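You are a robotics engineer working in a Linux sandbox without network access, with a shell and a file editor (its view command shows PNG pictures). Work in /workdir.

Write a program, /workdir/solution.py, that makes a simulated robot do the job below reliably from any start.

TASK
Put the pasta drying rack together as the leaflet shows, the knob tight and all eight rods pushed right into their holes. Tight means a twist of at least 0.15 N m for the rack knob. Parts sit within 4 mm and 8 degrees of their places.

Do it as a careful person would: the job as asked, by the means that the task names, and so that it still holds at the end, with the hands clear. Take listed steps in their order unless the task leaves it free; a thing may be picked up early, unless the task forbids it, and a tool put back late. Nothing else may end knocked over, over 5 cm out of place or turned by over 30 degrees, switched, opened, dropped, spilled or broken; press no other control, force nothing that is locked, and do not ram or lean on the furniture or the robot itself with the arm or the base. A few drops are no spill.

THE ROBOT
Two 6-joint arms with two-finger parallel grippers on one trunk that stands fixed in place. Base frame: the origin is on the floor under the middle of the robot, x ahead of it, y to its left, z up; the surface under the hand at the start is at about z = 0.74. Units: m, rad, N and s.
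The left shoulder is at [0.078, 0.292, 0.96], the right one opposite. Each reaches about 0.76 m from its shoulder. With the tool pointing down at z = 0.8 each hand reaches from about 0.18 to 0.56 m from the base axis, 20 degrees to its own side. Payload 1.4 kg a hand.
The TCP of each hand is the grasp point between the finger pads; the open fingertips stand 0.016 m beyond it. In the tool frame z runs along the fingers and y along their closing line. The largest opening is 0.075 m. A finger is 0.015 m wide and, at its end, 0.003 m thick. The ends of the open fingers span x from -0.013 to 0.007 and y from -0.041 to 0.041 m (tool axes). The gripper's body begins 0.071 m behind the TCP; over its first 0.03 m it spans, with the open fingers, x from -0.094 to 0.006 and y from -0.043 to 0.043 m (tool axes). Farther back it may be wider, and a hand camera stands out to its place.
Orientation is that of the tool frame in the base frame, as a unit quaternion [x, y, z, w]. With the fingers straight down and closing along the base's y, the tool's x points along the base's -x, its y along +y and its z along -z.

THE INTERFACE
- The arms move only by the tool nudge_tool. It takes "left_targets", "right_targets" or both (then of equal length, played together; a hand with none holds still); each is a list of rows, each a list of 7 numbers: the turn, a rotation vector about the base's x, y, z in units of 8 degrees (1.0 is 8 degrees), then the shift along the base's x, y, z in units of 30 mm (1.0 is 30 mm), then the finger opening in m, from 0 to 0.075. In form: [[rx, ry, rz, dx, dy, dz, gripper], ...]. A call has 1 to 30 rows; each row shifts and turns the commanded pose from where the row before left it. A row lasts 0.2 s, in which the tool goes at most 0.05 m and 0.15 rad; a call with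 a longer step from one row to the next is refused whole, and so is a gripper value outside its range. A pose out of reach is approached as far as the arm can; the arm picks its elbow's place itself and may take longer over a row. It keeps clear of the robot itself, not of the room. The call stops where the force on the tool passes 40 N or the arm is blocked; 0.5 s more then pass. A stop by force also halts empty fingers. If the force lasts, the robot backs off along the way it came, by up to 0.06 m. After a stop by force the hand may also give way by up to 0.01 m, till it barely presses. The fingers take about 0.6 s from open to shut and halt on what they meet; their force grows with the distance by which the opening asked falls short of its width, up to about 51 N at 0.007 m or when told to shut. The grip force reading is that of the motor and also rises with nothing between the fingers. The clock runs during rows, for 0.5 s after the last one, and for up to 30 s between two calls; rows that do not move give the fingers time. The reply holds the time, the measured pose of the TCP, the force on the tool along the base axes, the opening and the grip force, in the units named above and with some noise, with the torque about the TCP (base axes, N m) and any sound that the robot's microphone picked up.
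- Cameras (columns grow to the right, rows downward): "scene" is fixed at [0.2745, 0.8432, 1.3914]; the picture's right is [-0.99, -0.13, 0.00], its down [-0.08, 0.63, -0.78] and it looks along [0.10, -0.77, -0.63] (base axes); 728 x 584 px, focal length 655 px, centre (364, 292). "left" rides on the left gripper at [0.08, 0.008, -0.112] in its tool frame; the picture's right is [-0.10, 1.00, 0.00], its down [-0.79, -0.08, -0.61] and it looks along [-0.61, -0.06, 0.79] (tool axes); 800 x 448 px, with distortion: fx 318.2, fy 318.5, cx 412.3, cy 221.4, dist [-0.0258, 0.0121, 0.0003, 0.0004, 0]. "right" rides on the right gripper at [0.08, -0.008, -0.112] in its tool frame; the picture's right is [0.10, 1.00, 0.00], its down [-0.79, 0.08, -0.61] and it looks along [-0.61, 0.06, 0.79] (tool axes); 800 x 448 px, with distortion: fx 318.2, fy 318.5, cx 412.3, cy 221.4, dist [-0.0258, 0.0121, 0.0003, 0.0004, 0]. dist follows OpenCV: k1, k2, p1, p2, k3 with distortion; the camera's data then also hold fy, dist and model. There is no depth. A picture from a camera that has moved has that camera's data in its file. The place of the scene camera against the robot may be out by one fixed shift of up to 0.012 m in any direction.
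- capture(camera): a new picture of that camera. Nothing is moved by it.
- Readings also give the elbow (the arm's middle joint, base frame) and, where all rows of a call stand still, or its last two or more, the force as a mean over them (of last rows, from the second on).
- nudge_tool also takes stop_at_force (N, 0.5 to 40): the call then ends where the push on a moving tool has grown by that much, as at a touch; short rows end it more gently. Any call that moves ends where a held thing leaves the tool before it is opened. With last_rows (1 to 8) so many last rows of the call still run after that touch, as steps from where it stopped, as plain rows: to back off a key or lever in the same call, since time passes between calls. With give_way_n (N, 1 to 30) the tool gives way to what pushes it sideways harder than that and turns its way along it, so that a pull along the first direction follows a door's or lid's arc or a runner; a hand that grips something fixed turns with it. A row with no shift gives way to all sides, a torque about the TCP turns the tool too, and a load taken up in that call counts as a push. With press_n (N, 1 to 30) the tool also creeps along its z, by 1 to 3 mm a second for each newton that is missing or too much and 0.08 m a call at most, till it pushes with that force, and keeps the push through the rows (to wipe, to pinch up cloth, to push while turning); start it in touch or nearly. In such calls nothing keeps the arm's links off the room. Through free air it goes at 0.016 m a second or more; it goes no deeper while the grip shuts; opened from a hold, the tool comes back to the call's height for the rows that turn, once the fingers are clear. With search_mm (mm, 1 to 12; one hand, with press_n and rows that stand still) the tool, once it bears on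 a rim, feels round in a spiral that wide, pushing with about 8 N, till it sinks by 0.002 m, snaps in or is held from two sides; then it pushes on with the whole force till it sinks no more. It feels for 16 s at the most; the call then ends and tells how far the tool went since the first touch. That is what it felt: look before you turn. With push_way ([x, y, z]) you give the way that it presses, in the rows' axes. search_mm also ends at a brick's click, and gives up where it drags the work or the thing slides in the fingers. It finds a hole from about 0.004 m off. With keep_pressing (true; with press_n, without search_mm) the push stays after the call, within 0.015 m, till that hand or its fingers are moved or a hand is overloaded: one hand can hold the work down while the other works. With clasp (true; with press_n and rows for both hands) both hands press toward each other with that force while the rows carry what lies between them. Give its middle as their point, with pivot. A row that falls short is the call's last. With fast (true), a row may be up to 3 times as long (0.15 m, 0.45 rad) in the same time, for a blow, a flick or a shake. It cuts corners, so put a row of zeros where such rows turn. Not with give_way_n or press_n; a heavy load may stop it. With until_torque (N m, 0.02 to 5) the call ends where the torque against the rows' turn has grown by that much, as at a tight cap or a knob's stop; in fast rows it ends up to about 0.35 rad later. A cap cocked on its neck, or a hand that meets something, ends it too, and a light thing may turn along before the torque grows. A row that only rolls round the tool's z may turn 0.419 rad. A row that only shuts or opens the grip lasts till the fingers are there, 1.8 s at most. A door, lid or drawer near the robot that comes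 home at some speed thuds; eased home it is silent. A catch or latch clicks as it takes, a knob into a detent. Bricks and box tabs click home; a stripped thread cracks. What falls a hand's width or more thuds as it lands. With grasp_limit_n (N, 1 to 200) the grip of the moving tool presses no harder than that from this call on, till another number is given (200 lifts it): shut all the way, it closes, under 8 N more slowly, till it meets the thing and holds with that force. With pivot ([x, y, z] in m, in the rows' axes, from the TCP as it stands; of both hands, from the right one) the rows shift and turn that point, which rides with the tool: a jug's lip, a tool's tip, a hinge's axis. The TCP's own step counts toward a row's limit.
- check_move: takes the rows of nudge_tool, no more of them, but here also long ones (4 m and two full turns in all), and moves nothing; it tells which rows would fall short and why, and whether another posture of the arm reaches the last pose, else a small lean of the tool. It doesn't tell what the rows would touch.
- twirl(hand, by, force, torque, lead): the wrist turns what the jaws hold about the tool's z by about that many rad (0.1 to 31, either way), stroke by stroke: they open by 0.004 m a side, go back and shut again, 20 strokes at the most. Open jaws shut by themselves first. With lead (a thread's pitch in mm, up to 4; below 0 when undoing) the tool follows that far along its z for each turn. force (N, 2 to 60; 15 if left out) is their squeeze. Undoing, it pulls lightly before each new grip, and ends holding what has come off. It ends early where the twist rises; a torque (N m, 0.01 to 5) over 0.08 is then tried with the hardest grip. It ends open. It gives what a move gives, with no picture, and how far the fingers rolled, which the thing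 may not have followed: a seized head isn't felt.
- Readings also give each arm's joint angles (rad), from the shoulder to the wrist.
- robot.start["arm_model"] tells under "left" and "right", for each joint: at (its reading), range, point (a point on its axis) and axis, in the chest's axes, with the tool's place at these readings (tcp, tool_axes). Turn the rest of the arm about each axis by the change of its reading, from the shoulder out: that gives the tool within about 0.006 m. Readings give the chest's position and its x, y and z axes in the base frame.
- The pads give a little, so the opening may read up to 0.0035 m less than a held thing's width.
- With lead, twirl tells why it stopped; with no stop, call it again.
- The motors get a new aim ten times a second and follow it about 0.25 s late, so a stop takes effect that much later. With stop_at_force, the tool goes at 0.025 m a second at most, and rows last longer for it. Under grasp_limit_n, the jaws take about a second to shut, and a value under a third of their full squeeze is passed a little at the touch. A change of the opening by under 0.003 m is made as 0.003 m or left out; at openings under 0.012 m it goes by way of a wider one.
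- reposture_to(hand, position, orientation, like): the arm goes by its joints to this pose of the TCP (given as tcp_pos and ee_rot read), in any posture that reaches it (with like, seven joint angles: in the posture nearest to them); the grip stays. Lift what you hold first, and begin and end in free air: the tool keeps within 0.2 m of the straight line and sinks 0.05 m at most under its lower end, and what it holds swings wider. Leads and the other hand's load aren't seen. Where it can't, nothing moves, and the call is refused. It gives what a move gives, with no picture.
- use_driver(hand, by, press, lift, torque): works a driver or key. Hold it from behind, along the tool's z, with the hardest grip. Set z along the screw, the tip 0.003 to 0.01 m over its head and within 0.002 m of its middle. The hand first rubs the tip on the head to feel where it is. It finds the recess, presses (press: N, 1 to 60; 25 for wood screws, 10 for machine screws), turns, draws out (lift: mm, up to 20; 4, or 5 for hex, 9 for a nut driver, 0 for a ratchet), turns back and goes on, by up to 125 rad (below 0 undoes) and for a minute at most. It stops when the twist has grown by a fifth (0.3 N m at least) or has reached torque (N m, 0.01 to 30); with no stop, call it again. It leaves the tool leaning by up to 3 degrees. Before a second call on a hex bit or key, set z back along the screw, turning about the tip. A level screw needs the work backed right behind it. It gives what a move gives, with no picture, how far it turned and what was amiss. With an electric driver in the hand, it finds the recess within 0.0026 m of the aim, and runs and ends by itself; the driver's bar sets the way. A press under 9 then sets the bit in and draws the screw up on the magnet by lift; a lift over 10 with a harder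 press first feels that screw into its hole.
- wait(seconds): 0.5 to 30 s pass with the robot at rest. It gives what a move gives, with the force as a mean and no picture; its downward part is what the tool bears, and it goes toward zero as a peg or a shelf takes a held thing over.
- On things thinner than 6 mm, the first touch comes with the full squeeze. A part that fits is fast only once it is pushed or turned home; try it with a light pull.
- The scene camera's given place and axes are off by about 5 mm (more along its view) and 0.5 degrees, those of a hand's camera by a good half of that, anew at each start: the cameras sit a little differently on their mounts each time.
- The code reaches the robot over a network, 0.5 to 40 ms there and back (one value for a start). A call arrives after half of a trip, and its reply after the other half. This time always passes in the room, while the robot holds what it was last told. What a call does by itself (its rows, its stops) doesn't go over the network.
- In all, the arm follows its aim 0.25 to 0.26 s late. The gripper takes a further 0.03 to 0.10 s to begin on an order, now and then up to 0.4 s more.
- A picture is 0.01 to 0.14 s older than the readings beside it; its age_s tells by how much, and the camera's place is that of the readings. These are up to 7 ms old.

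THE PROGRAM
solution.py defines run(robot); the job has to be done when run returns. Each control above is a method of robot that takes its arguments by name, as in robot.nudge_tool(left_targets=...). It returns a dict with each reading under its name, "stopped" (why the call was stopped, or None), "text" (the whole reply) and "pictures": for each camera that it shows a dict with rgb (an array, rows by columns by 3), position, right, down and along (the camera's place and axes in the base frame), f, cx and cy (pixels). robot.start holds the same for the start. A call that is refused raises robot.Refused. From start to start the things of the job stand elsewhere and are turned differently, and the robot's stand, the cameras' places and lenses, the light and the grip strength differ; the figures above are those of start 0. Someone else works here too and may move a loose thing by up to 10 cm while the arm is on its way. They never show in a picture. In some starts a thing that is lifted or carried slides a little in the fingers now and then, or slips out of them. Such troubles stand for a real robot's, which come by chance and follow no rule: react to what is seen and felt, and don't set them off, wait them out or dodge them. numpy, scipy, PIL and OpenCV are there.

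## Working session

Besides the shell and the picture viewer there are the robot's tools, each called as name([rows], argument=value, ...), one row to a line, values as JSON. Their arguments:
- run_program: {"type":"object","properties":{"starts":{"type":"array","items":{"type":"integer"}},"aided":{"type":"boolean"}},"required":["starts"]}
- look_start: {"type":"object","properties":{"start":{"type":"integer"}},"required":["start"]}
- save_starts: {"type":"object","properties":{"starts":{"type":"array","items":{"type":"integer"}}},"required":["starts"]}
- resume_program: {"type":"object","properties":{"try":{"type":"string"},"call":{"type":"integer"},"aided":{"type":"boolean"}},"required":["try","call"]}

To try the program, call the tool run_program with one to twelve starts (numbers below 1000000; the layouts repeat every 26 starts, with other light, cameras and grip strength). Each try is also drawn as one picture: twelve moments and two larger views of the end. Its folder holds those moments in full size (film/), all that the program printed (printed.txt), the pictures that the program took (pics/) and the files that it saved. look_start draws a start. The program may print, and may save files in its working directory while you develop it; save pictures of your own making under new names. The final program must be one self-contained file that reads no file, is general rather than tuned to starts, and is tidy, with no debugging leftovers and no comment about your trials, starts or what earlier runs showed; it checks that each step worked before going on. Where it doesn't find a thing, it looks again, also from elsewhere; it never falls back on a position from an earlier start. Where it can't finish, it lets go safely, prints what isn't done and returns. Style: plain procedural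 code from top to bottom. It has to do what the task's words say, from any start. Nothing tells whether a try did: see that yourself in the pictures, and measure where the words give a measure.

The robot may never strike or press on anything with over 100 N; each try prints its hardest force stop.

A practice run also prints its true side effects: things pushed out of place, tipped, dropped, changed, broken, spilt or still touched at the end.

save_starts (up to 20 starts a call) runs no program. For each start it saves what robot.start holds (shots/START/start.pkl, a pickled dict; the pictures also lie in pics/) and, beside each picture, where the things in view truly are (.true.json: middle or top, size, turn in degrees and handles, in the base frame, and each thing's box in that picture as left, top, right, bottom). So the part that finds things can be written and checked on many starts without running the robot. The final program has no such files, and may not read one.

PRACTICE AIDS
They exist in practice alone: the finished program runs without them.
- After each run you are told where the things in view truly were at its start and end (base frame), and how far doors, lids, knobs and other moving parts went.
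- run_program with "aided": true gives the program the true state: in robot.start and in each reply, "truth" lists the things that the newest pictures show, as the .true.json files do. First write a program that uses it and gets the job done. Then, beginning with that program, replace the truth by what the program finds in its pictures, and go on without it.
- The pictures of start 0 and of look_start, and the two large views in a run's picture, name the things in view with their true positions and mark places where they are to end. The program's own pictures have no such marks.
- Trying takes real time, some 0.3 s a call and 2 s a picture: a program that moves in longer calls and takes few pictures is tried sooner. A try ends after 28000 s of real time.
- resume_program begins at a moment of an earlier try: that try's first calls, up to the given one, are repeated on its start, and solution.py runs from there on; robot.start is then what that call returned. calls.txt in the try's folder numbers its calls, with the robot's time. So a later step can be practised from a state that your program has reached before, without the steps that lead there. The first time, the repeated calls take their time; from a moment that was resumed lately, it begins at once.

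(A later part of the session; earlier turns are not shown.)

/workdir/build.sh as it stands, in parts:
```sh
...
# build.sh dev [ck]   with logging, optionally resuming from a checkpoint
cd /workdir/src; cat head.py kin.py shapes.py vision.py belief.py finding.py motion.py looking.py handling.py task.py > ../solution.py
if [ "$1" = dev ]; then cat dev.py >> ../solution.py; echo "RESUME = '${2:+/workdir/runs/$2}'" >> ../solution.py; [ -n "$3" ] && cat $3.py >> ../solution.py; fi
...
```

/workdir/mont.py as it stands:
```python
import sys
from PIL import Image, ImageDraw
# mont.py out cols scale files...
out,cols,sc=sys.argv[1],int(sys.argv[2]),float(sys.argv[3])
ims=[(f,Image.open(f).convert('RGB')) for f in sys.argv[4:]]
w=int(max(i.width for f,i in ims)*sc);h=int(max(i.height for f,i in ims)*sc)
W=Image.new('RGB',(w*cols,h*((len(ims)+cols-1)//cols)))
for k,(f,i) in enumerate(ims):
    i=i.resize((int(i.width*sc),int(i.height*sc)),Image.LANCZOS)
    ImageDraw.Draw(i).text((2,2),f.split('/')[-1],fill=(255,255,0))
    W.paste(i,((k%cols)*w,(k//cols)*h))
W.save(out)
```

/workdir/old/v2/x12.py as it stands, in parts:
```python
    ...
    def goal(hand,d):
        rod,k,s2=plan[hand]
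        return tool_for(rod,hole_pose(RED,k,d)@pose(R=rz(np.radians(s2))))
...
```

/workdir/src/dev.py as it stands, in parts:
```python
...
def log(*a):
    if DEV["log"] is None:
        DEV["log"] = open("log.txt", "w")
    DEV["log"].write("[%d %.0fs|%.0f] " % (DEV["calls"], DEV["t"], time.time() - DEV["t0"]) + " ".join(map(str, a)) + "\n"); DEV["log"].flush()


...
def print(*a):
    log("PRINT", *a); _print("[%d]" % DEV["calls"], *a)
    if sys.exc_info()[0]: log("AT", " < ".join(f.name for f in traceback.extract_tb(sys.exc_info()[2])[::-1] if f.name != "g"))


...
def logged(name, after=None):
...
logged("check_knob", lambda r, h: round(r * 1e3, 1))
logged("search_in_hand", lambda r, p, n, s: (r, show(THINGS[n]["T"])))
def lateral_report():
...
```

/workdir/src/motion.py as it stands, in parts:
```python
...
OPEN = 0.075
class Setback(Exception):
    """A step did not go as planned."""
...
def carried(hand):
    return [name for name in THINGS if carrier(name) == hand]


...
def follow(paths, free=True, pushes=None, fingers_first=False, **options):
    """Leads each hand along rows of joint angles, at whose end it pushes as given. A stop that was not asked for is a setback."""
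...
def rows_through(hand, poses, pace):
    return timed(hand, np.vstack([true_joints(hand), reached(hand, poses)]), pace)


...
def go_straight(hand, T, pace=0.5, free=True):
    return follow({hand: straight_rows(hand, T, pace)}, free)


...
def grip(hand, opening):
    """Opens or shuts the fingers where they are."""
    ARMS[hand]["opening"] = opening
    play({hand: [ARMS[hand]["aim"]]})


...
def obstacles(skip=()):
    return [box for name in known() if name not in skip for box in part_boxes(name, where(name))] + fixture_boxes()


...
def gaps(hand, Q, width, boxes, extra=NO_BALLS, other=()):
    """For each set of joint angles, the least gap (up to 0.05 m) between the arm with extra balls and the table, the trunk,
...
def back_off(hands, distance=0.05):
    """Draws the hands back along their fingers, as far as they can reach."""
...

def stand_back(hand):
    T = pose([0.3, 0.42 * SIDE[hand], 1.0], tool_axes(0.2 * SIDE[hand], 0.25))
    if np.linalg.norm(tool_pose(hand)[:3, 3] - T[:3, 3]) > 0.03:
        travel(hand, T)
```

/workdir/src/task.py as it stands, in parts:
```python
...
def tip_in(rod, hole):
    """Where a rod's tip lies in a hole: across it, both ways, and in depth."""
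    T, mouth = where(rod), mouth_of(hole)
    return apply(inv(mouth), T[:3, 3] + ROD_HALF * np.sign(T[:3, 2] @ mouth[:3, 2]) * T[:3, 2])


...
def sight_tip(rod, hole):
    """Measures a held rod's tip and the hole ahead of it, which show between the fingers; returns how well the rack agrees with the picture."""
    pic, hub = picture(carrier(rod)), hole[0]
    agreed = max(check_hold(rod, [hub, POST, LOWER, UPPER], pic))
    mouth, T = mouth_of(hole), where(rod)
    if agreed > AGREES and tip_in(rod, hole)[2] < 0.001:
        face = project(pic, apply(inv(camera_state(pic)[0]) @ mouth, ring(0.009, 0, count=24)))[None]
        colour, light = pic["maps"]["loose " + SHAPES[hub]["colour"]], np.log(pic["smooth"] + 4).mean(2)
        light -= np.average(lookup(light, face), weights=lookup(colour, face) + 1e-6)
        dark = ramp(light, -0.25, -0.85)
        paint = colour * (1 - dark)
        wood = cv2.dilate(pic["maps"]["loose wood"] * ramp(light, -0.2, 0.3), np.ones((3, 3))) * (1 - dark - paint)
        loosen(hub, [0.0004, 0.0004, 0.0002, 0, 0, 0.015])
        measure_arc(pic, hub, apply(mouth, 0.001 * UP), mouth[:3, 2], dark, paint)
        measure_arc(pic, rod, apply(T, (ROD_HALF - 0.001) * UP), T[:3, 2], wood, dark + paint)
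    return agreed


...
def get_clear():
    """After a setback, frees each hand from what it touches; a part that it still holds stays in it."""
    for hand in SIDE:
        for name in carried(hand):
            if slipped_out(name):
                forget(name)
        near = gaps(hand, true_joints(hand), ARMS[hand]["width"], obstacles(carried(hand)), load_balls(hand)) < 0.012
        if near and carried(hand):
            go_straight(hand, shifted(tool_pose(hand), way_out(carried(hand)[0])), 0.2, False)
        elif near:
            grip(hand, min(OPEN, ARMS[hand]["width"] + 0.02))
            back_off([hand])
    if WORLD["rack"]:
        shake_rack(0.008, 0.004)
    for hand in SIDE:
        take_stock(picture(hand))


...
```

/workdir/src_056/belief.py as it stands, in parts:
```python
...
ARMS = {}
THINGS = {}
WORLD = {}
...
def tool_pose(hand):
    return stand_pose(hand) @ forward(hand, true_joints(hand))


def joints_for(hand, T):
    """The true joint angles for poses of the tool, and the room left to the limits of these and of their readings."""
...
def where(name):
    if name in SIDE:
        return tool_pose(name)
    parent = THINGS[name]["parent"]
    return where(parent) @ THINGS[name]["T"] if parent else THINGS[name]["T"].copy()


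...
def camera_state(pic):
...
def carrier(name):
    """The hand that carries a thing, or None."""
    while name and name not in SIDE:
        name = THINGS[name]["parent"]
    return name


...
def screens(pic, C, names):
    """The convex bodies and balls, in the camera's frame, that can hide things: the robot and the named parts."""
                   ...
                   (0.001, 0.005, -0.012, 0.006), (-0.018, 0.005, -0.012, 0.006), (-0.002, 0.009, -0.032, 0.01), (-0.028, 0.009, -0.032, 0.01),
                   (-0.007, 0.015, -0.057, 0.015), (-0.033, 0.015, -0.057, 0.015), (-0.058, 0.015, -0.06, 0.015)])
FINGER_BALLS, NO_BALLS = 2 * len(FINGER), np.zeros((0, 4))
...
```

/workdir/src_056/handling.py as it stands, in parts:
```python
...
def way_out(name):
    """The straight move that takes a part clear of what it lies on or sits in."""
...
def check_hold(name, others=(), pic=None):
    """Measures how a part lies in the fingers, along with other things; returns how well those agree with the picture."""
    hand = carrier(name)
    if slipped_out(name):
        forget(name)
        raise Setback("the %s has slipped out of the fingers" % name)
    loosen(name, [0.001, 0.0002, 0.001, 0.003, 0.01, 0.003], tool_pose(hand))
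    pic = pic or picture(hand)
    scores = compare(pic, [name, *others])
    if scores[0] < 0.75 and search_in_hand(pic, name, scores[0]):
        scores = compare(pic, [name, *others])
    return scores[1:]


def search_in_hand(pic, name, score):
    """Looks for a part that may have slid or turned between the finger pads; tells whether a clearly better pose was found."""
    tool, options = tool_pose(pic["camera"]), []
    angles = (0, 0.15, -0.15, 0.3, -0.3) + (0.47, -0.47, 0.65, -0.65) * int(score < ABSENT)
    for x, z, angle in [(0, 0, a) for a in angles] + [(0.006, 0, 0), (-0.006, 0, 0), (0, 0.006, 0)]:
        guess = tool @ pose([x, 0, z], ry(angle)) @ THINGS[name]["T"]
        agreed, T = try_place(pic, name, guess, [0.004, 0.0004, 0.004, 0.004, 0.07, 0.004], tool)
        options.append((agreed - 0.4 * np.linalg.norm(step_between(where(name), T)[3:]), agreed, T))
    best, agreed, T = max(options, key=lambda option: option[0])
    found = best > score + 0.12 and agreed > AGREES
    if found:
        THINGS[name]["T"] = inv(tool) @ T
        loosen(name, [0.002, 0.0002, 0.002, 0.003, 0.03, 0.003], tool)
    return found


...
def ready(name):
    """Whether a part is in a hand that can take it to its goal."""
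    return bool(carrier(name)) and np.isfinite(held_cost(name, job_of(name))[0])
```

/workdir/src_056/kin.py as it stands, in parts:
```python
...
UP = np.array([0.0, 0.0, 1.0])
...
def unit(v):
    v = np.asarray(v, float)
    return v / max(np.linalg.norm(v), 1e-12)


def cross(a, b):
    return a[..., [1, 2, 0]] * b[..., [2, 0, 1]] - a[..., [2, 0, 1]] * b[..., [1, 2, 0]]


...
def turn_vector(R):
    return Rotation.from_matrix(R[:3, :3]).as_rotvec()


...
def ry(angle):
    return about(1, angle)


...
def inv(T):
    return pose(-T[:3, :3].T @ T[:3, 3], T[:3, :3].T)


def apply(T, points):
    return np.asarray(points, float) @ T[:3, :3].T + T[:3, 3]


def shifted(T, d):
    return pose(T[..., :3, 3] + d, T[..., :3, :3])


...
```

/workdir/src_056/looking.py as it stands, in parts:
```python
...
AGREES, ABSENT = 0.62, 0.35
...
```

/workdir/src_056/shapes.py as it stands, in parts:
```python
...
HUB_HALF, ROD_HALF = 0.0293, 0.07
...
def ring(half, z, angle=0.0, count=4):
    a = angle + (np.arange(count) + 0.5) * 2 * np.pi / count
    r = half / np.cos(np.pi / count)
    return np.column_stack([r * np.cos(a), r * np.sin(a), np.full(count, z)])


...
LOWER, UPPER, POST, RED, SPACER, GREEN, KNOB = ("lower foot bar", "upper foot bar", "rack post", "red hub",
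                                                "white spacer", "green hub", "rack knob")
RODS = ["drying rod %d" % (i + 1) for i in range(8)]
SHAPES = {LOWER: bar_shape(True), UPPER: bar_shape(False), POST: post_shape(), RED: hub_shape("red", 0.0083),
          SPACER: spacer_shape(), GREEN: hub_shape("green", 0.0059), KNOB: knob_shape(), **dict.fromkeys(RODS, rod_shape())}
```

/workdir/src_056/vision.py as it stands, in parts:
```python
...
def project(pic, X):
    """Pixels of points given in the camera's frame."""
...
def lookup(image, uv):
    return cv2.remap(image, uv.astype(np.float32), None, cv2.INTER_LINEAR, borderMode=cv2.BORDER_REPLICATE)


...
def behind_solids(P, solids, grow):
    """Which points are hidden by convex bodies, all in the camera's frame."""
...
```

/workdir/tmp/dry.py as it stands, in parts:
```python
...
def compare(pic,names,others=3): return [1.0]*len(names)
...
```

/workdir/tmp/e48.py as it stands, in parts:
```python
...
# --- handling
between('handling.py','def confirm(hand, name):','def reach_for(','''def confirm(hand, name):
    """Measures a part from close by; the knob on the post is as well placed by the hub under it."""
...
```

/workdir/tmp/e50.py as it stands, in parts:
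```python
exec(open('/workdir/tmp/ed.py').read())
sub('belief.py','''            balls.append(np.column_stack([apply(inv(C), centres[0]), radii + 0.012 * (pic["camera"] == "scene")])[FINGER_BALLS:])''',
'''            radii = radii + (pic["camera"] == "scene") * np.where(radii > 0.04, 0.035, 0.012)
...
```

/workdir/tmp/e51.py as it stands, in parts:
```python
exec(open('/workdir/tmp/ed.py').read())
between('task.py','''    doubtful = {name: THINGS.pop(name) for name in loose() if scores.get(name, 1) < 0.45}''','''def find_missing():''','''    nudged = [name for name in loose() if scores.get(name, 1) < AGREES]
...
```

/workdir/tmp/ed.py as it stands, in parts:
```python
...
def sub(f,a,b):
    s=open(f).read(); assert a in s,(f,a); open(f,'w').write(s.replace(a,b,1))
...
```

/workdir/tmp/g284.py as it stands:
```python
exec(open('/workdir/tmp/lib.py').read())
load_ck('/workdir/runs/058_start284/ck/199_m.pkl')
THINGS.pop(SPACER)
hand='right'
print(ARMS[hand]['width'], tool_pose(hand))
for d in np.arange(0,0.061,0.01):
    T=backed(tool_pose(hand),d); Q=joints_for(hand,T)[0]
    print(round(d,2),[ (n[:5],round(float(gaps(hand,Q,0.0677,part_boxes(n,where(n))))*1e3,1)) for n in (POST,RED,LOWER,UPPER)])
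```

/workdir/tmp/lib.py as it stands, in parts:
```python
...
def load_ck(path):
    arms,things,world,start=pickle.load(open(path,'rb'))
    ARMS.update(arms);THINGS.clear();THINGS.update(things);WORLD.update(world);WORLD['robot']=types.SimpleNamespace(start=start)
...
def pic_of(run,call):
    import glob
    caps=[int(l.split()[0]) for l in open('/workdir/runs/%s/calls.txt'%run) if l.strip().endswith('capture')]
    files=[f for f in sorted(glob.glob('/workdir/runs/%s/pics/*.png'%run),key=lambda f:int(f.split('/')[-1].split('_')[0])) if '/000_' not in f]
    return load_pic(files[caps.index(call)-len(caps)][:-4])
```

View /workdir/tmp/m.png

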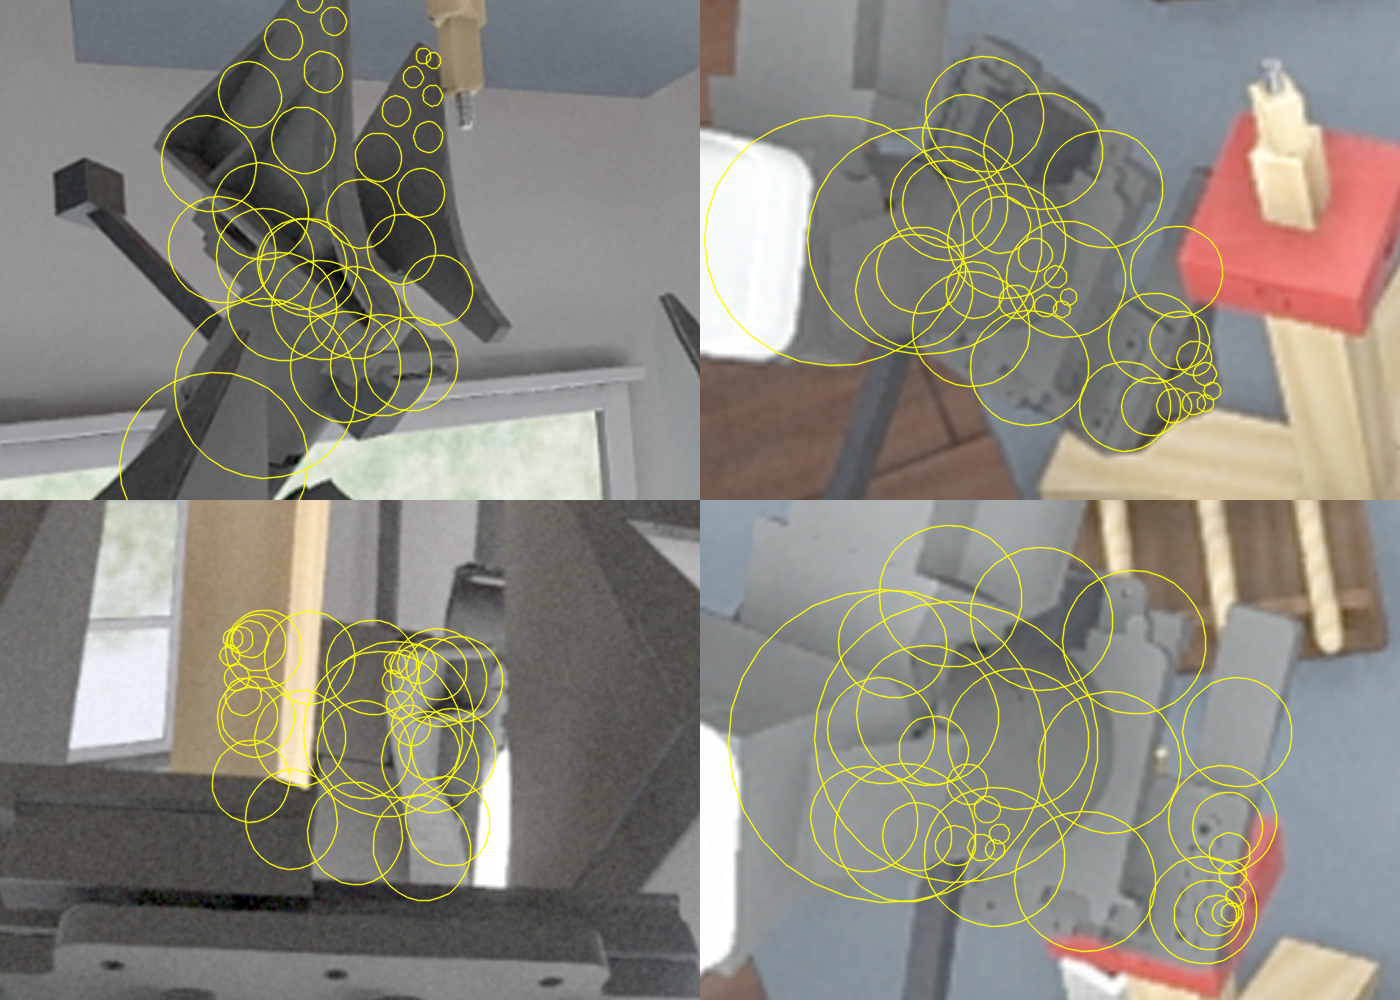

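```bash
cd /workdir; cp -r src src_058; cat tmp/ed.py; cat > tmp/e1.py <<'E'
exec(open('/workdir/tmp/ed.py').read())
sub('belief.py',"(-0.058, 0.015, -0.06, 0.015)])","(-0.058, 0.015, -0.06, 0.015), (-0.083, 0.015, -0.059, 0.012)])")
E
python3 tmp/e1.py; python3 tmp/gb.py; cat tmp/dry.py | head -120
```

```text
import os; os.chdir('/workdir/src')
def sub(f,a,b):
    s=open(f).read(); assert a in s,(f,a); open(f,'w').write(s.replace(a,b,1))
def between(f,a,b,new):
    s=open(f).read(); i=s.index(a); j=s.index(b,i) if b else len(s); open(f,'w').write(s[:i]+new+s[j:])
import sys
exec(open('/workdir/tmp/topview.py').read())
exec(compile(open('/workdir/src/task.py').read(),'task','exec'))
SHORT = {LOWER: "LO", UPPER: "UP", POST: "PO", RED: "RE", SPACER: "SP", GREEN: "GR", KNOB: "KN", **{r: "r%d" % (i + 1) for i, r in enumerate(RODS)}}
M={}
def follow(paths, free=True, pushes=None, fingers_first=False, **options):
    for h,Q in paths.items():
        ARMS[h]['q']=readings_for(h,np.asarray(Q)[-1])
        if ARMS[h]['opening']>0: ARMS[h]['width']=ARMS[h]['opening']
    M['rows']+=max(len(Q) for Q in paths.values())+2.5; M['calls']+=1
    stop=None
    if 'until_torque' in options:
        M['strokes']+=1; THINGS[KNOB]['T']=SEAT[KNOB][1].copy(); stop='torque' if M['strokes']>1 and options['until_torque']<.6 else None
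    if pushes and all(np.linalg.norm(p)>5 for p in pushes.values()):
        for h in paths:
            r=carried(h)[0]; ARMS[h]['q']=readings_for(h,reached(h,tool_for(r,nearest_turn(r,hole_pose(WORLD['pair'][h],.019)))))
    return {'stopped':stop,'left_moment':[0,0,.4*bool(stop)],'right_moment':[0,0,.4*bool(stop)]}
def play(aims,**o):
    for h in aims: ARMS[h]['width']=ARMS[h]['opening']
def pull_on(h): return np.zeros(6)
def grip(h,o):
    ARMS[h]['opening']=o; M['rows']+=6; M['calls']+=1
    ARMS[h]['width']=o or WIDTH[min(known(),key=lambda n:box_distance(tool_pose(h)[:3,3],part_boxes(n,where(n))))]-.001
def picture(c): M['pics']+=1; return {'camera':c}
def compare(pic,names,others=3): return [1.0]*len(names)
def take_stock(pic): pass
def search_missing(*a): pass
def relocate_rack(*a): return True
def survey(): pass
def sight_tip(*a): return 1.0
def seen_from(hand,q,names,point): return [1]*len(names)
def traced(f,fmt):
    def g(*a,**k):
        r=f(*a,**k); M['log'].append(fmt(r,*a)); return r
    return g
_draw=draw_in
def draw_in(name,hand,G,pinch,way):
    T=where(name); R=(T@G)[:3,:3]; _draw(name,hand,G,pinch,way); sink=way[2]; way=way*[1,1,0]
    c=(T@G@pose([0,0,.015]))[:3,3]*[1,1,0]; d=T[:3,3]*[1,1,0]-c
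    for i in range(20):
        c2=c+way/20; a=0
        if not pinch and np.linalg.norm(d)>.005: a=np.cross(d,-way/20)[2]/(d@d+(.07 if name in(LOWER,UPPER) else .022)**2)
        T=swung(shifted(T,way/20),c2,a); d=rz(a)@d; c=c2
    enter(name,T); M['log'].append('DRAW(%s,%s,%s,lean%.0f,tilt%.0f,%.0f)'%(SHORT[name],hand[0],'pinch%.0f'%(1e3*np.linalg.norm(G[:2,3])) if pinch else 'hole' if sink else 'hook',np.degrees(np.arccos(-R[2,2])),np.degrees(np.arcsin(R[2,1])),1e3*np.linalg.norm(way)))
_pick=pick
def pick(name,job):
    c=plan_transfer(name,job); _pick(name,job); M['log'].append('%s%s%.1f'%(SHORT[name],c[1][0],c[0]))
set_down=traced(set_down,lambda r,n,T:'>')
turn_rack=traced(turn_rack,lambda r,a:'turn%.0f'%np.degrees(a))
push_pair=traced(push_pair,lambda r:'=')
tighten=traced(tighten,lambda r:'T')
_lay=lay_lower_bar
def lay_lower_bar(): _lay(); M['im']=top(M['title'])
_print=print
def print(*a): M['log'].append('['+' '.join(map(str,a))+']')
_check_rods=check_rods
def check_rods(lost):
    _check_rods(lost)
    if len(WORLD['holes'])==8 and WORLD['rounds']==0:
        for hole,rod in WORLD['holes'].items():
            sit_in(rod,hole,HOLE_DEPTH,0.001); THINGS[rod]['T']=inv(where(hole[0]))@swung(where(rod),mouth_of(hole)[:3,3],np.random.choice([-.05,.05]))
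plan_nudge=traced(plan_nudge,lambda r,h:'n%.1f'%r[0])
nudge_rod=traced(nudge_rod,lambda r,h,hand,*a:hand[0].upper())
class Refused(Exception): pass
def dry(s,seed):
    load_layout(s,seed); WORLD['robot'].Refused=Refused
    M.update(rows=0,calls=0,pics=0,strokes=0,log=[],title=str(s),im=None); t0=time.time()
    work(WORLD['robot'])
    _print(s,seed,'site',WORLD['site'][:2,3],'%.0fs sim%.0f calls%d pics%d'%(time.time()-t0,M['rows']*.2,M['calls'],M['pics']),' '.join(M['log']).replace('[The rack is together, its knob tight and its eight rods home.]','OK'),flush=True)
    return M['im'] if M['im'] is not None else top(str(s))
if __name__=='__main__':
    seed=None if sys.argv[1]=='n' else int(sys.argv[1])
    ims=[dry(int(s),seed) for s in sys.argv[2:]]
    sheet(ims,4,'dry%s.png'%sys.argv[2],.5)
```

View /workdir/tmp/m.png

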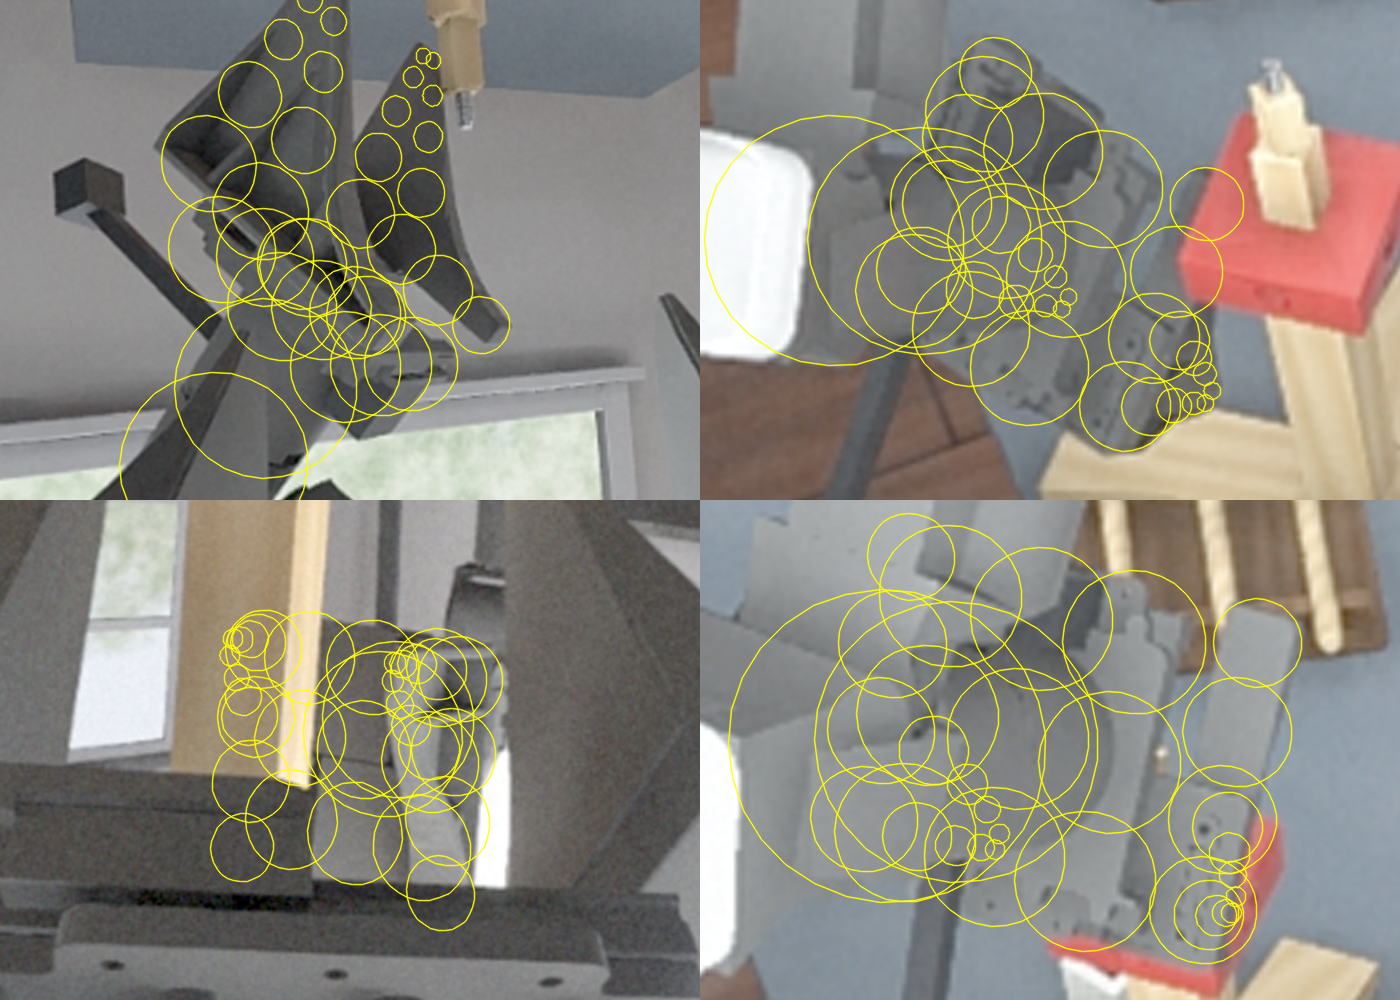

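```bash
cd /workdir; cat > tmp/e2.py <<'E'
exec(open('/workdir/tmp/ed.py').read())
sub('motion.py','''def stand_back(hand):''','''def ease_off(hand, way):
    """Takes a hand that is close to something along a way, as far as it can reach without coming closer to anything."""
    poses = np.array([shifted(tool_pose(hand), part * way) for part in np.linspace(0, 1, 7)])
    Q, room = joints_for(hand, poses)
    gap = gaps(hand, Q, ARMS[hand]["width"], obstacles(carried(hand)))
    clear = np.logical_and.accumulate((room[1:] > 0.012) & (gap[1:] > min(gap[0], 0.007) - 0.0015 * (1 + WORLD["failures"])))
    if clear.any():
        follow({hand: rows_through(hand, poses[1:][clear], 0.25)}, False)


def stand_back(hand):''')
sub('task.py','''            go_straight(hand, shifted(tool_pose(hand), way_out(carried(hand)[0])), 0.2, False)
        elif near:
            grip(hand, min(OPEN, ARMS[hand]["width"] + 0.02))
            back_off([hand])
''','''            ease_off(hand, way_out(carried(hand)[0]))
        elif near:
            grip(hand, ARMS[hand]["opening"] or min(OPEN, ARMS[hand]["width"] + 0.02))
            ease_off(hand, -0.05 * tool_pose(hand)[:3, 2])
''')
E
python3 tmp/e2.py; sed -i 's/0.0677,part/W,part/; s/^for d in/for W,d in [(w,d) for w in (.0477,.0677) for d in/; s/np.arange(0,0.061,0.01):/np.arange(0,0.061,0.01)]:/' tmp/g284.py; python3 tmp/g284.py | tail -14
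cat > tmp/paint_set.py <<'E'
exec(open('/workdir/tmp/lib.py').read())
import glob,re,os
part=int(sys.argv[1])
runs=sorted(glob.glob('/workdir/runs/058_*')+glob.glob('/workdir/runs/04[89]_*'))[::-1][part::2]
def paint_share(pic,rod,hub):
    C=camera_state(pic)[0]; T=where(rod); side=unit(np.cross(T[:3,2],UP))
    X=np.array([apply(T,(ROD_HALF-b)*UP)+a*side for b in np.arange(0.003,0.022,0.002) for a in (-0.002,0,0.002)])
    P=apply(inv(C),X); solids,balls=screens(pic,C,[])
    vis=~behind_solids(P,solids,0.0005)
    uv=project(pic,P)[None]
    paint=lookup(pic['maps'][SHAPES[hub]['colour']],uv)[0]; wood=lookup(pic['maps']['loose wood'],uv)[0]
    return vis.mean(),paint.mean(),(paint[vis].mean() if vis.any() else 0),(wood[vis].mean() if vis.any() else 0)
for r in runs:
    L=open(r+'/log.txt').read().split('\n'); run=os.path.basename(r)
    for a in L:
        m=re.match(r'\[(\d+) .*sight_tip r(\d) [\d.]+ \[ *(\S+) +(\S+) +(\S+) *\]',a)
        if m and -9<float(m[5])<0:
            call,name=int(m[1]),RODS[int(m[2])-1]
            try: load_ck(r+'/ck/%03d_m.pkl'%call); pic=pic_of(run,call)
            except Exception as e: continue
            hub=WORLD['pair'][carrier(name)][0]
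            compare(pic,[name,hub,POST,LOWER,UPPER])
            print(run,call,carrier(name),name[-1],hub[:3],m[5],'vis %.2f paint %.2f paintvis %.2f wood %.2f'%paint_share(pic,name,hub),flush=True)
E
(OMP_NUM_THREADS=1 timeout 500 python3 tmp/paint_set.py 0 > tmp/ps0.txt 2>&1 & OMP_NUM_THREADS=1 timeout 500 python3 tmp/paint_set.py 1 > tmp/ps1.txt 2>&1; wait); wc -l tmp/ps?.txt; cat tmp/ps?.txt | sort -k10 -n -r | head -30;  grep start283 tmp/ps?.txt
```

```text
0.0 [('rack ', 21.4), ('red h', 10.3), ('lower', 37.1), ('upper', 17.2)]
0.01 [('rack ', 23.5), ('red h', 10.7), ('lower', 42.3), ('upper', 20.3)]
0.02 [('rack ', 24.3), ('red h', 9.0), ('lower', 47.9), ('upper', 26.4)]
0.03 [('rack ', 25.9), ('red h', 9.6), ('lower', 44.1), ('upper', 33.2)]
0.04 [('rack ', 28.7), ('red h', 12.0), ('lower', 37.4), ('upper', 37.4)]
0.05 [('rack ', 30.8), ('red h', 14.4), ('lower', 30.8), ('upper', 30.8)]
0.06 [('rack ', 24.1), ('red h', 16.9), ('lower', 24.1), ('upper', 24.1)]
0.0 [('rack ', 11.6), ('red h', 10.3), ('lower', 28.7), ('upper', 15.6)]
0.01 [('rack ', 14.0), ('red h', 4.9), ('lower', 34.4), ('upper', 19.9)]
0.02 [('rack ', 14.4), ('red h', 0.9), ('lower', 40.5), ('upper', 26.5)]
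0.03 [('rack ', 16.5), ('red h', 0.2), ('lower', 44.1), ('upper', 33.3)]
0.04 [('rack ', 19.3), ('red h', 2.5), ('lower', 37.4), ('upper', 37.4)]
0.05 [('rack ', 23.3), ('red h', 5.0), ('lower', 30.8), ('upper', 30.8)]
0.06 [('rack ', 24.1), ('red h', 7.4), ('lower', 24.1), ('upper', 24.1)]
  268 tmp/ps0.txt
  280 tmp/ps1.txt
  548 total
049_start139 614 left 1 gre -4.6 vis 0.33 paint 0.99 paintvis 0.99 wood 0.00
049_start139 610 left 1 gre -7.3 vis 0.37 paint 0.68 paintvis 0.64 wood 0.12
058_start283 462 left 3 red -3.8 vis 0.00 paint 0.23 paintvis 0.00 wood 0.00
058_start283 459 left 3 red -7.4 vis 0.00 paint 0.21 paintvis 0.00 wood 0.00
058_start283 463 right 7 red -6.7 vis 0.57 paint 0.00 paintvis 0.00 wood 1.00
058_start283 460 right 7 red -6.8 vis 0.57 paint 0.00 paintvis 0.00 wood 1.00
058_start283 407 right 8 red -4.6 vis 0.60 paint 0.00 paintvis 0.00 wood 1.00
058_start283 406 left 2 red -4. vis 0.00 paint 0.00 paintvis 0.00 wood 0.00
058_start283 403 right 8 red -7.6 vis 0.60 paint 0.00 paintvis 0.00 wood 1.00
058_start283 402 left 2 red -8. vis 0.00 paint 0.00 paintvis 0.00 wood 0.00
058_start280 584 left 5 gre -7.3 vis 0.23 paint 0.00 paintvis 0.00 wood 0.07
058_start280 581 left 5 gre -6.1 vis 0.30 paint 0.00 paintvis 0.00 wood 0.02
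058_start280 566 right 1 gre -5.2 vis 0.53 paint 0.00 paintvis 0.00 wood 0.79
058_start280 565 left 5 gre -4.9 vis 0.10 paint 0.00 paintvis 0.00 wood 0.03
058_start280 562 right 1 gre -8. vis 0.53 paint 0.00 paintvis 0.00 wood 0.95
058_start280 561 left 5 gre -7.1 vis 0.10 paint 0.00 paintvis 0.00 wood 0.03
058_start280 506 right 2 gre -5. vis 0.47 paint 0.00 paintvis 0.00 wood 0.82
058_start280 505 left 6 gre -4.2 vis 0.07 paint 0.00 paintvis 0.00 wood 0.00
058_start280 502 right 2 gre -7.6 vis 0.47 paint 0.00 paintvis 0.00 wood 0.86
058_start280 501 left 6 gre -7. vis 0.03 paint 0.00 paintvis 0.00 wood 0.00
058_start280 449 right 3 red -6.4 vis 0.57 paint 0.00 paintvis 0.00 wood 0.93
058_start280 448 left 7 red -4.2 vis 0.27 paint 0.00 paintvis 0.00 wood 0.48
058_start280 445 right 3 red -7.7 vis 0.53 paint 0.00 paintvis 0.00 wood 0.84
058_start280 444 left 7 red -7.2 vis 0.27 paint 0.00 paintvis 0.00 wood 0.17
058_start280 386 right 4 red -6.6 vis 0.60 paint 0.00 paintvis 0.00 wood 1.00
058_start280 385 left 8 red -4.8 vis 0.30 paint 0.00 paintvis 0.00 wood 0.27
058_start280 382 right 4 red -6.8 vis 0.60 paint 0.00 paintvis 0.00 wood 1.00
058_start280 381 left 8 red -6.1 vis 0.20 paint 0.00 paintvis 0.00 wood 0.10
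058_start279 603 right 5 gre -3.5 vis 0.27 paint 0.00 paintvis 0.00 wood 1.00
058_start279 602 left 1 gre -3.9 vis 0.00 paint 0.00 paintvis 0.00 wood 0.00
tmp/ps1.txt:058_start283 402 left 2 red -8. vis 0.00 paint 0.00 paintvis 0.00 wood 0.00
tmp/ps1.txt:058_start283 403 right 8 red -7.6 vis 0.60 paint 0.00 paintvis 0.00 wood 1.00
tmp/ps1.txt:058_start283 406 left 2 red -4. vis 0.00 paint 0.00 paintvis 0.00 wood 0.00
tmp/ps1.txt:058_start283 407 right 8 red -4.6 vis 0.60 paint 0.00 paintvis 0.00 wood 1.00
tmp/ps1.txt:058_start283 459 left 3 red -7.4 vis 0.00 paint 0.21 paintvis 0.00 wood 0.00
tmp/ps1.txt:058_start283 460 right 7 red -6.8 vis 0.57 paint 0.00 paintvis 0.00 wood 1.00
tmp/ps1.txt:058_start283 462 left 3 red -3.8 vis 0.00 paint 0.23 paintvis 0.00 wood 0.00
tmp/ps1.txt:058_start283 463 right 7 red -6.7 vis 0.57 paint 0.00 paintvis 0.00 wood 1.00
```

```bash
cd /workdir; cat > tmp/e3.py <<'E'
exec(open('/workdir/tmp/ed.py').read())
sub('handling.py','''    pic = pic or picture(hand)
    scores = compare(pic, [name, *others])
    if scores[0] < 0.75 and search_in_hand(pic, name, scores[0]):''','''    pic, before = pic or picture(hand), THINGS[name]["T"]
    scores = compare(pic, [name, *others])
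    if scores[0] < 0.75 and search_in_hand(pic, name, scores[0], before if name in RODS else THINGS[name]["T"]):''')
sub('handling.py','''def search_in_hand(pic, name, score):
    """Looks for a part that may have slid or turned between the finger pads; tells whether a clearly better pose was found."""''','''def search_in_hand(pic, name, score, held):
    """Looks for a part that may have slid or turned from the pose in which it was held; tells whether a clearly better pose was found."""''')
sub('handling.py','''ry(angle)) @ THINGS[name]["T"]
''','''ry(angle)) @ held
''')
sub('handling.py','''    found = best > score + 0.12 and agreed > AGREES
''','''    found = best > score + 0.12 and agreed > AGREES or name in RODS and agreed > max(score + 0.07, 0.73)
''')
sub('handling.py','''    """Whether a part is in a hand that can take it to its goal."""
    return bool(carrier(name)) and np.isfinite''','''    """Whether a part is in a hand, in a known pose from which the hand can take it to its goal."""
    return bool(carrier(name)) and "askew" not in THINGS[name] and np.isfinite''')
sub('task.py','''    if agreed > AGREES and tip_in(rod, hole)[2] < 0.001:
        face = project(pic, apply(inv(camera_state(pic)[0]) @ mouth, ring(0.009, 0, count=24)))[None]
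''','''    if agreed > AGREES and tip_in(rod, hole)[2] < 0.001:
        C = inv(camera_state(pic)[0])
        face = project(pic, apply(C @ mouth, ring(0.009, 0, count=24)))[None]
        end = project(pic, apply(C @ T, np.vstack([ring(0.002, ROD_HALF - back, count=4) for back in np.arange(0.003, 0.022, 0.002)])))[None]
        if lookup(pic["maps"][SHAPES[hub]["colour"]], end).mean() > 0.1:
            THINGS[rod]["askew"] = True
            raise Setback("the hub shows where a rod's tip should be")
''')
sub('dev.py','logged("search_in_hand", lambda r, p, n, s: (r,','logged("search_in_hand", lambda r, p, n, s, h: (r,')
E
python3 tmp/e3.py; grep -n -A6 "^def ring" src/shapes.py
cat > tmp/paint_set2.py <<'E'
exec(open('/workdir/tmp/lib.py').read())
import glob,re,os
part=int(sys.argv[1])
runs=sorted(glob.glob('/workdir/runs/058_*')+glob.glob('/workdir/runs/04[89]_*'))[::-1][part::2]
_s=search_in_hand; F=[]
def search_in_hand(pic,name,score,held):
    r=_s(pic,name,score,held); F.append('search %.2f %s %.0f'%(score,r,np.degrees(turn_vector(THINGS[name]['T']@inv(held)))[1])); return r
_lookup=lookup
def lookup(im,uv):
    r=_lookup(im,uv)
    if uv.shape==(1,40,2): F.append('paint %.2f'%r.mean())
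    return r
for r in runs:
    L=open(r+'/log.txt').read().split('\n'); run=os.path.basename(r)
    for a,b in zip(L,L[1:]):
        m=re.match(r'\[(\d+) .*sight_tip r(\d) [\d.]+ \[ *(\S+) +(\S+) +(\S+) *\]',a)
        m2=re.match(r'\[(\d+) .*see (?:left|right) r(\d) ',a) if 'search_in_hand' in b and not any(l.startswith(a.split()[0]+' ') and 'sight_tip' in l for l in L) else None
        if m or m2:
            call,name=int((m or m2)[1]),RODS[int((m or m2)[2])-1]
            try: load_ck(r+'/ck/%03d_m.pkl'%call); pic=pic_of(run,call)
            except Exception as e: continue
            picture=lambda c: pic; F.clear(); loosen_=loosen
            try: sight_tip(name,WORLD['pair'][carrier(name)]) if m else check_hold(name)
            except Setback as e: F.append('SETBACK')
            print(run,call,carrier(name),name[-1],m[5] if m else 'hold',*F,flush=True)
E
(OMP_NUM_THREADS=1 timeout 570 python3 tmp/paint_set2.py 0 > tmp/ps0.txt 2>&1 & OMP_NUM_THREADS=1 timeout 570 python3 tmp/paint_set2.py 1 > tmp/ps1.txt 2>&1; wait); wc -l tmp/ps?.txt; tail -n1 tmp/ps?.txt; cat tmp/ps?.txt | grep "True\|SETBACK\|paint 0.0[1-9]"
```

```text
16:def ring(half, z, angle=0.0, count=4):
17-    a = angle + (np.arange(count) + 0.5) * 2 * np.pi / count
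18-    r = half / np.cos(np.pi / count)
19-    return np.column_stack([r * np.cos(a), r * np.sin(a), np.full(count, z)])
20-
21-
22-def new_shape(colour, boxes):
  437 tmp/ps0.txt
  462 tmp/ps1.txt
  899 total
==> tmp/ps0.txt <==
048_start110 540 right 1 -5.7 paint 0.00

==> tmp/ps1.txt <==
048_start108 542 right 5 -4.7 search 0.75 False 0 paint 0.00
048_start59 438 left 3 -8.7 search 0.49 True -1 paint 0.00
048_start28 438 right 2 hold search 0.33 True 17
048_start116 422 left 3 hold search 0.22 True 25
048_start116 423 left 3 -28.3 search 0.28 True 25 paint 0.00
048_start116 428 left 3 -14.9 search 0.28 True 25 paint 0.00
048_start110 517 left 5 hold search 0.50 True 0
058_start283 441 left 3 hold search 0.43 True 12
058_start283 459 left 3 -7.4 search 0.67 False 0 paint 0.26 SETBACK
058_start283 462 left 3 -3.8 search 0.66 False 0 paint 0.28 SETBACK
058_start269 529 left 6 -4.3 search 0.62 True 0 paint 0.00
049_start139 604 left 1 hold search 0.24 True 35
049_start139 605 left 1 -25.5 search 0.25 True 35 paint 0.00
049_start139 610 left 1 -7.3 search 0.22 True 34 paint 0.00
049_start139 614 left 1 -4.6 search 0.17 True 34 paint 0.00
049_start119 517 left 3 hold search 0.39 True 8
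048_start117 434 right 8 hold search 0.18 True 19
048_start117 440 right 8 hold search 0.36 True 20
048_start117 594 left 1 hold search 0.31 True 17
```

```bash
cd /workdir; sed -i 's/ring(0.002, ROD_HALF - back, count=4)/ring(0.002, ROD_HALF - back)/' src/task.py; python3 mont.py tmp/m.png 2 0.65 runs/058_start280/ov/{651_left,654_right,655_scene,658_left}.jpg; for r in runs/058*; do echo $r $(grep -c NUDGE $r/log.txt) $(grep -c INSPECT $r/log.txt) $(grep "ROD " $r/log.txt | tail -8 | awk '{printf "%s(%s|%s) ",$2,$4,$10}'); done
```

```text
runs/058_start263 7 3 g+089(-0.6|-1.0) g+179(-0.2|-1.0) g-091(-0.9|-2.0) g-001(-1.0|-1.0) r+135(-0.4|+0.0) r-135(+0.5|+0.7) r-045(+0.4|+1.4) r+045(-0.6|+0.7)
runs/058_start264 5 3 g+091(-0.1|+0.6) g-179(-0.2|-0.4) g-089(+0.6|+0.6) g+001(+0.2|+0.6) r+136(-0.7|-0.7) r-134(-0.1|-0.7) r-044(+0.0|-0.7) r+046(+0.1|+0.0)
runs/058_start269 5 3 g+090(-0.8|-1.0) g+180(+0.2|+0.0) g-090(-0.0|+0.0) g-000(+0.1|+0.0) r+136(-0.2|-0.7) r-134(+0.1|+0.0) r-044(-0.5|+0.0) r+046(+0.2|+0.7)
runs/058_start270 6 3 g+091(+0.9|+0.2) g-179(+0.2|-0.8) g-089(+0.6|+0.2) g+001(+0.7|+0.2) r+046(+0.1|+0.7) r+136(+1.0|+0.7) r-134(-0.0|+0.0) r-044(+0.0|+0.7)
runs/058_start272 2 2 g+090(-0.6|-1.4) g-180(+0.1|-0.4) g-090(-0.2|+0.6) g+000(-0.1|+0.6) r+136(+0.1|+0.0) r-134(+0.2|+0.7) r-044(-0.7|-0.7) r+046(+0.5|+0.0)
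runs/058_start273 5 3 g+090(-0.8|-1.4) g-180(-0.3|-1.4) g-090(+0.5|-0.4) g+000(-0.8|-1.4) r+136(+0.8|+0.7) r-134(-0.5|-0.7) r-044(-1.0|+0.0) r+046(+0.7|+1.4)
runs/058_start274 8 4 g+090(-0.5|-1.4) g-180(+0.6|+0.6) g-090(-0.7|-0.4) g+000(+0.5|-0.4) r+136(+0.4|+0.0) r-134(-0.5|+0.0) r-044(-0.0|-0.0) r+046(-0.1|-0.7)
runs/058_start275 5 3 g+091(-0.6|-1.8) g-179(-0.5|-1.8) g-089(+0.7|+0.2) g+001(-0.0|-0.8) r+136(-0.1|+0.0) r-134(-0.0|+1.4) r-044(-0.9|+0.0) r+046(-0.8|-0.7)
runs/058_start279 9 3 g+090(-1.1|-1.4) g-180(+0.4|-0.4) g-090(-1.2|-1.4) g+000(-0.2|-1.4) r+134(+0.2|+0.0) r-136(-0.1|-0.7) r-046(-0.5|-0.7) r+044(-0.6|-1.4)
runs/058_start280 4 2 g+090(+0.2|-4.4) g-180(+0.0|-0.4) g-090(-0.8|-1.4) g+000(-0.7|-2.4) r+046(+1.0|+0.7) r+136(+0.9|+1.4) r-134(-0.7|-0.7) r-044(+0.6|+0.7)
runs/058_start283 0 0
runs/058_start284 0 0
```

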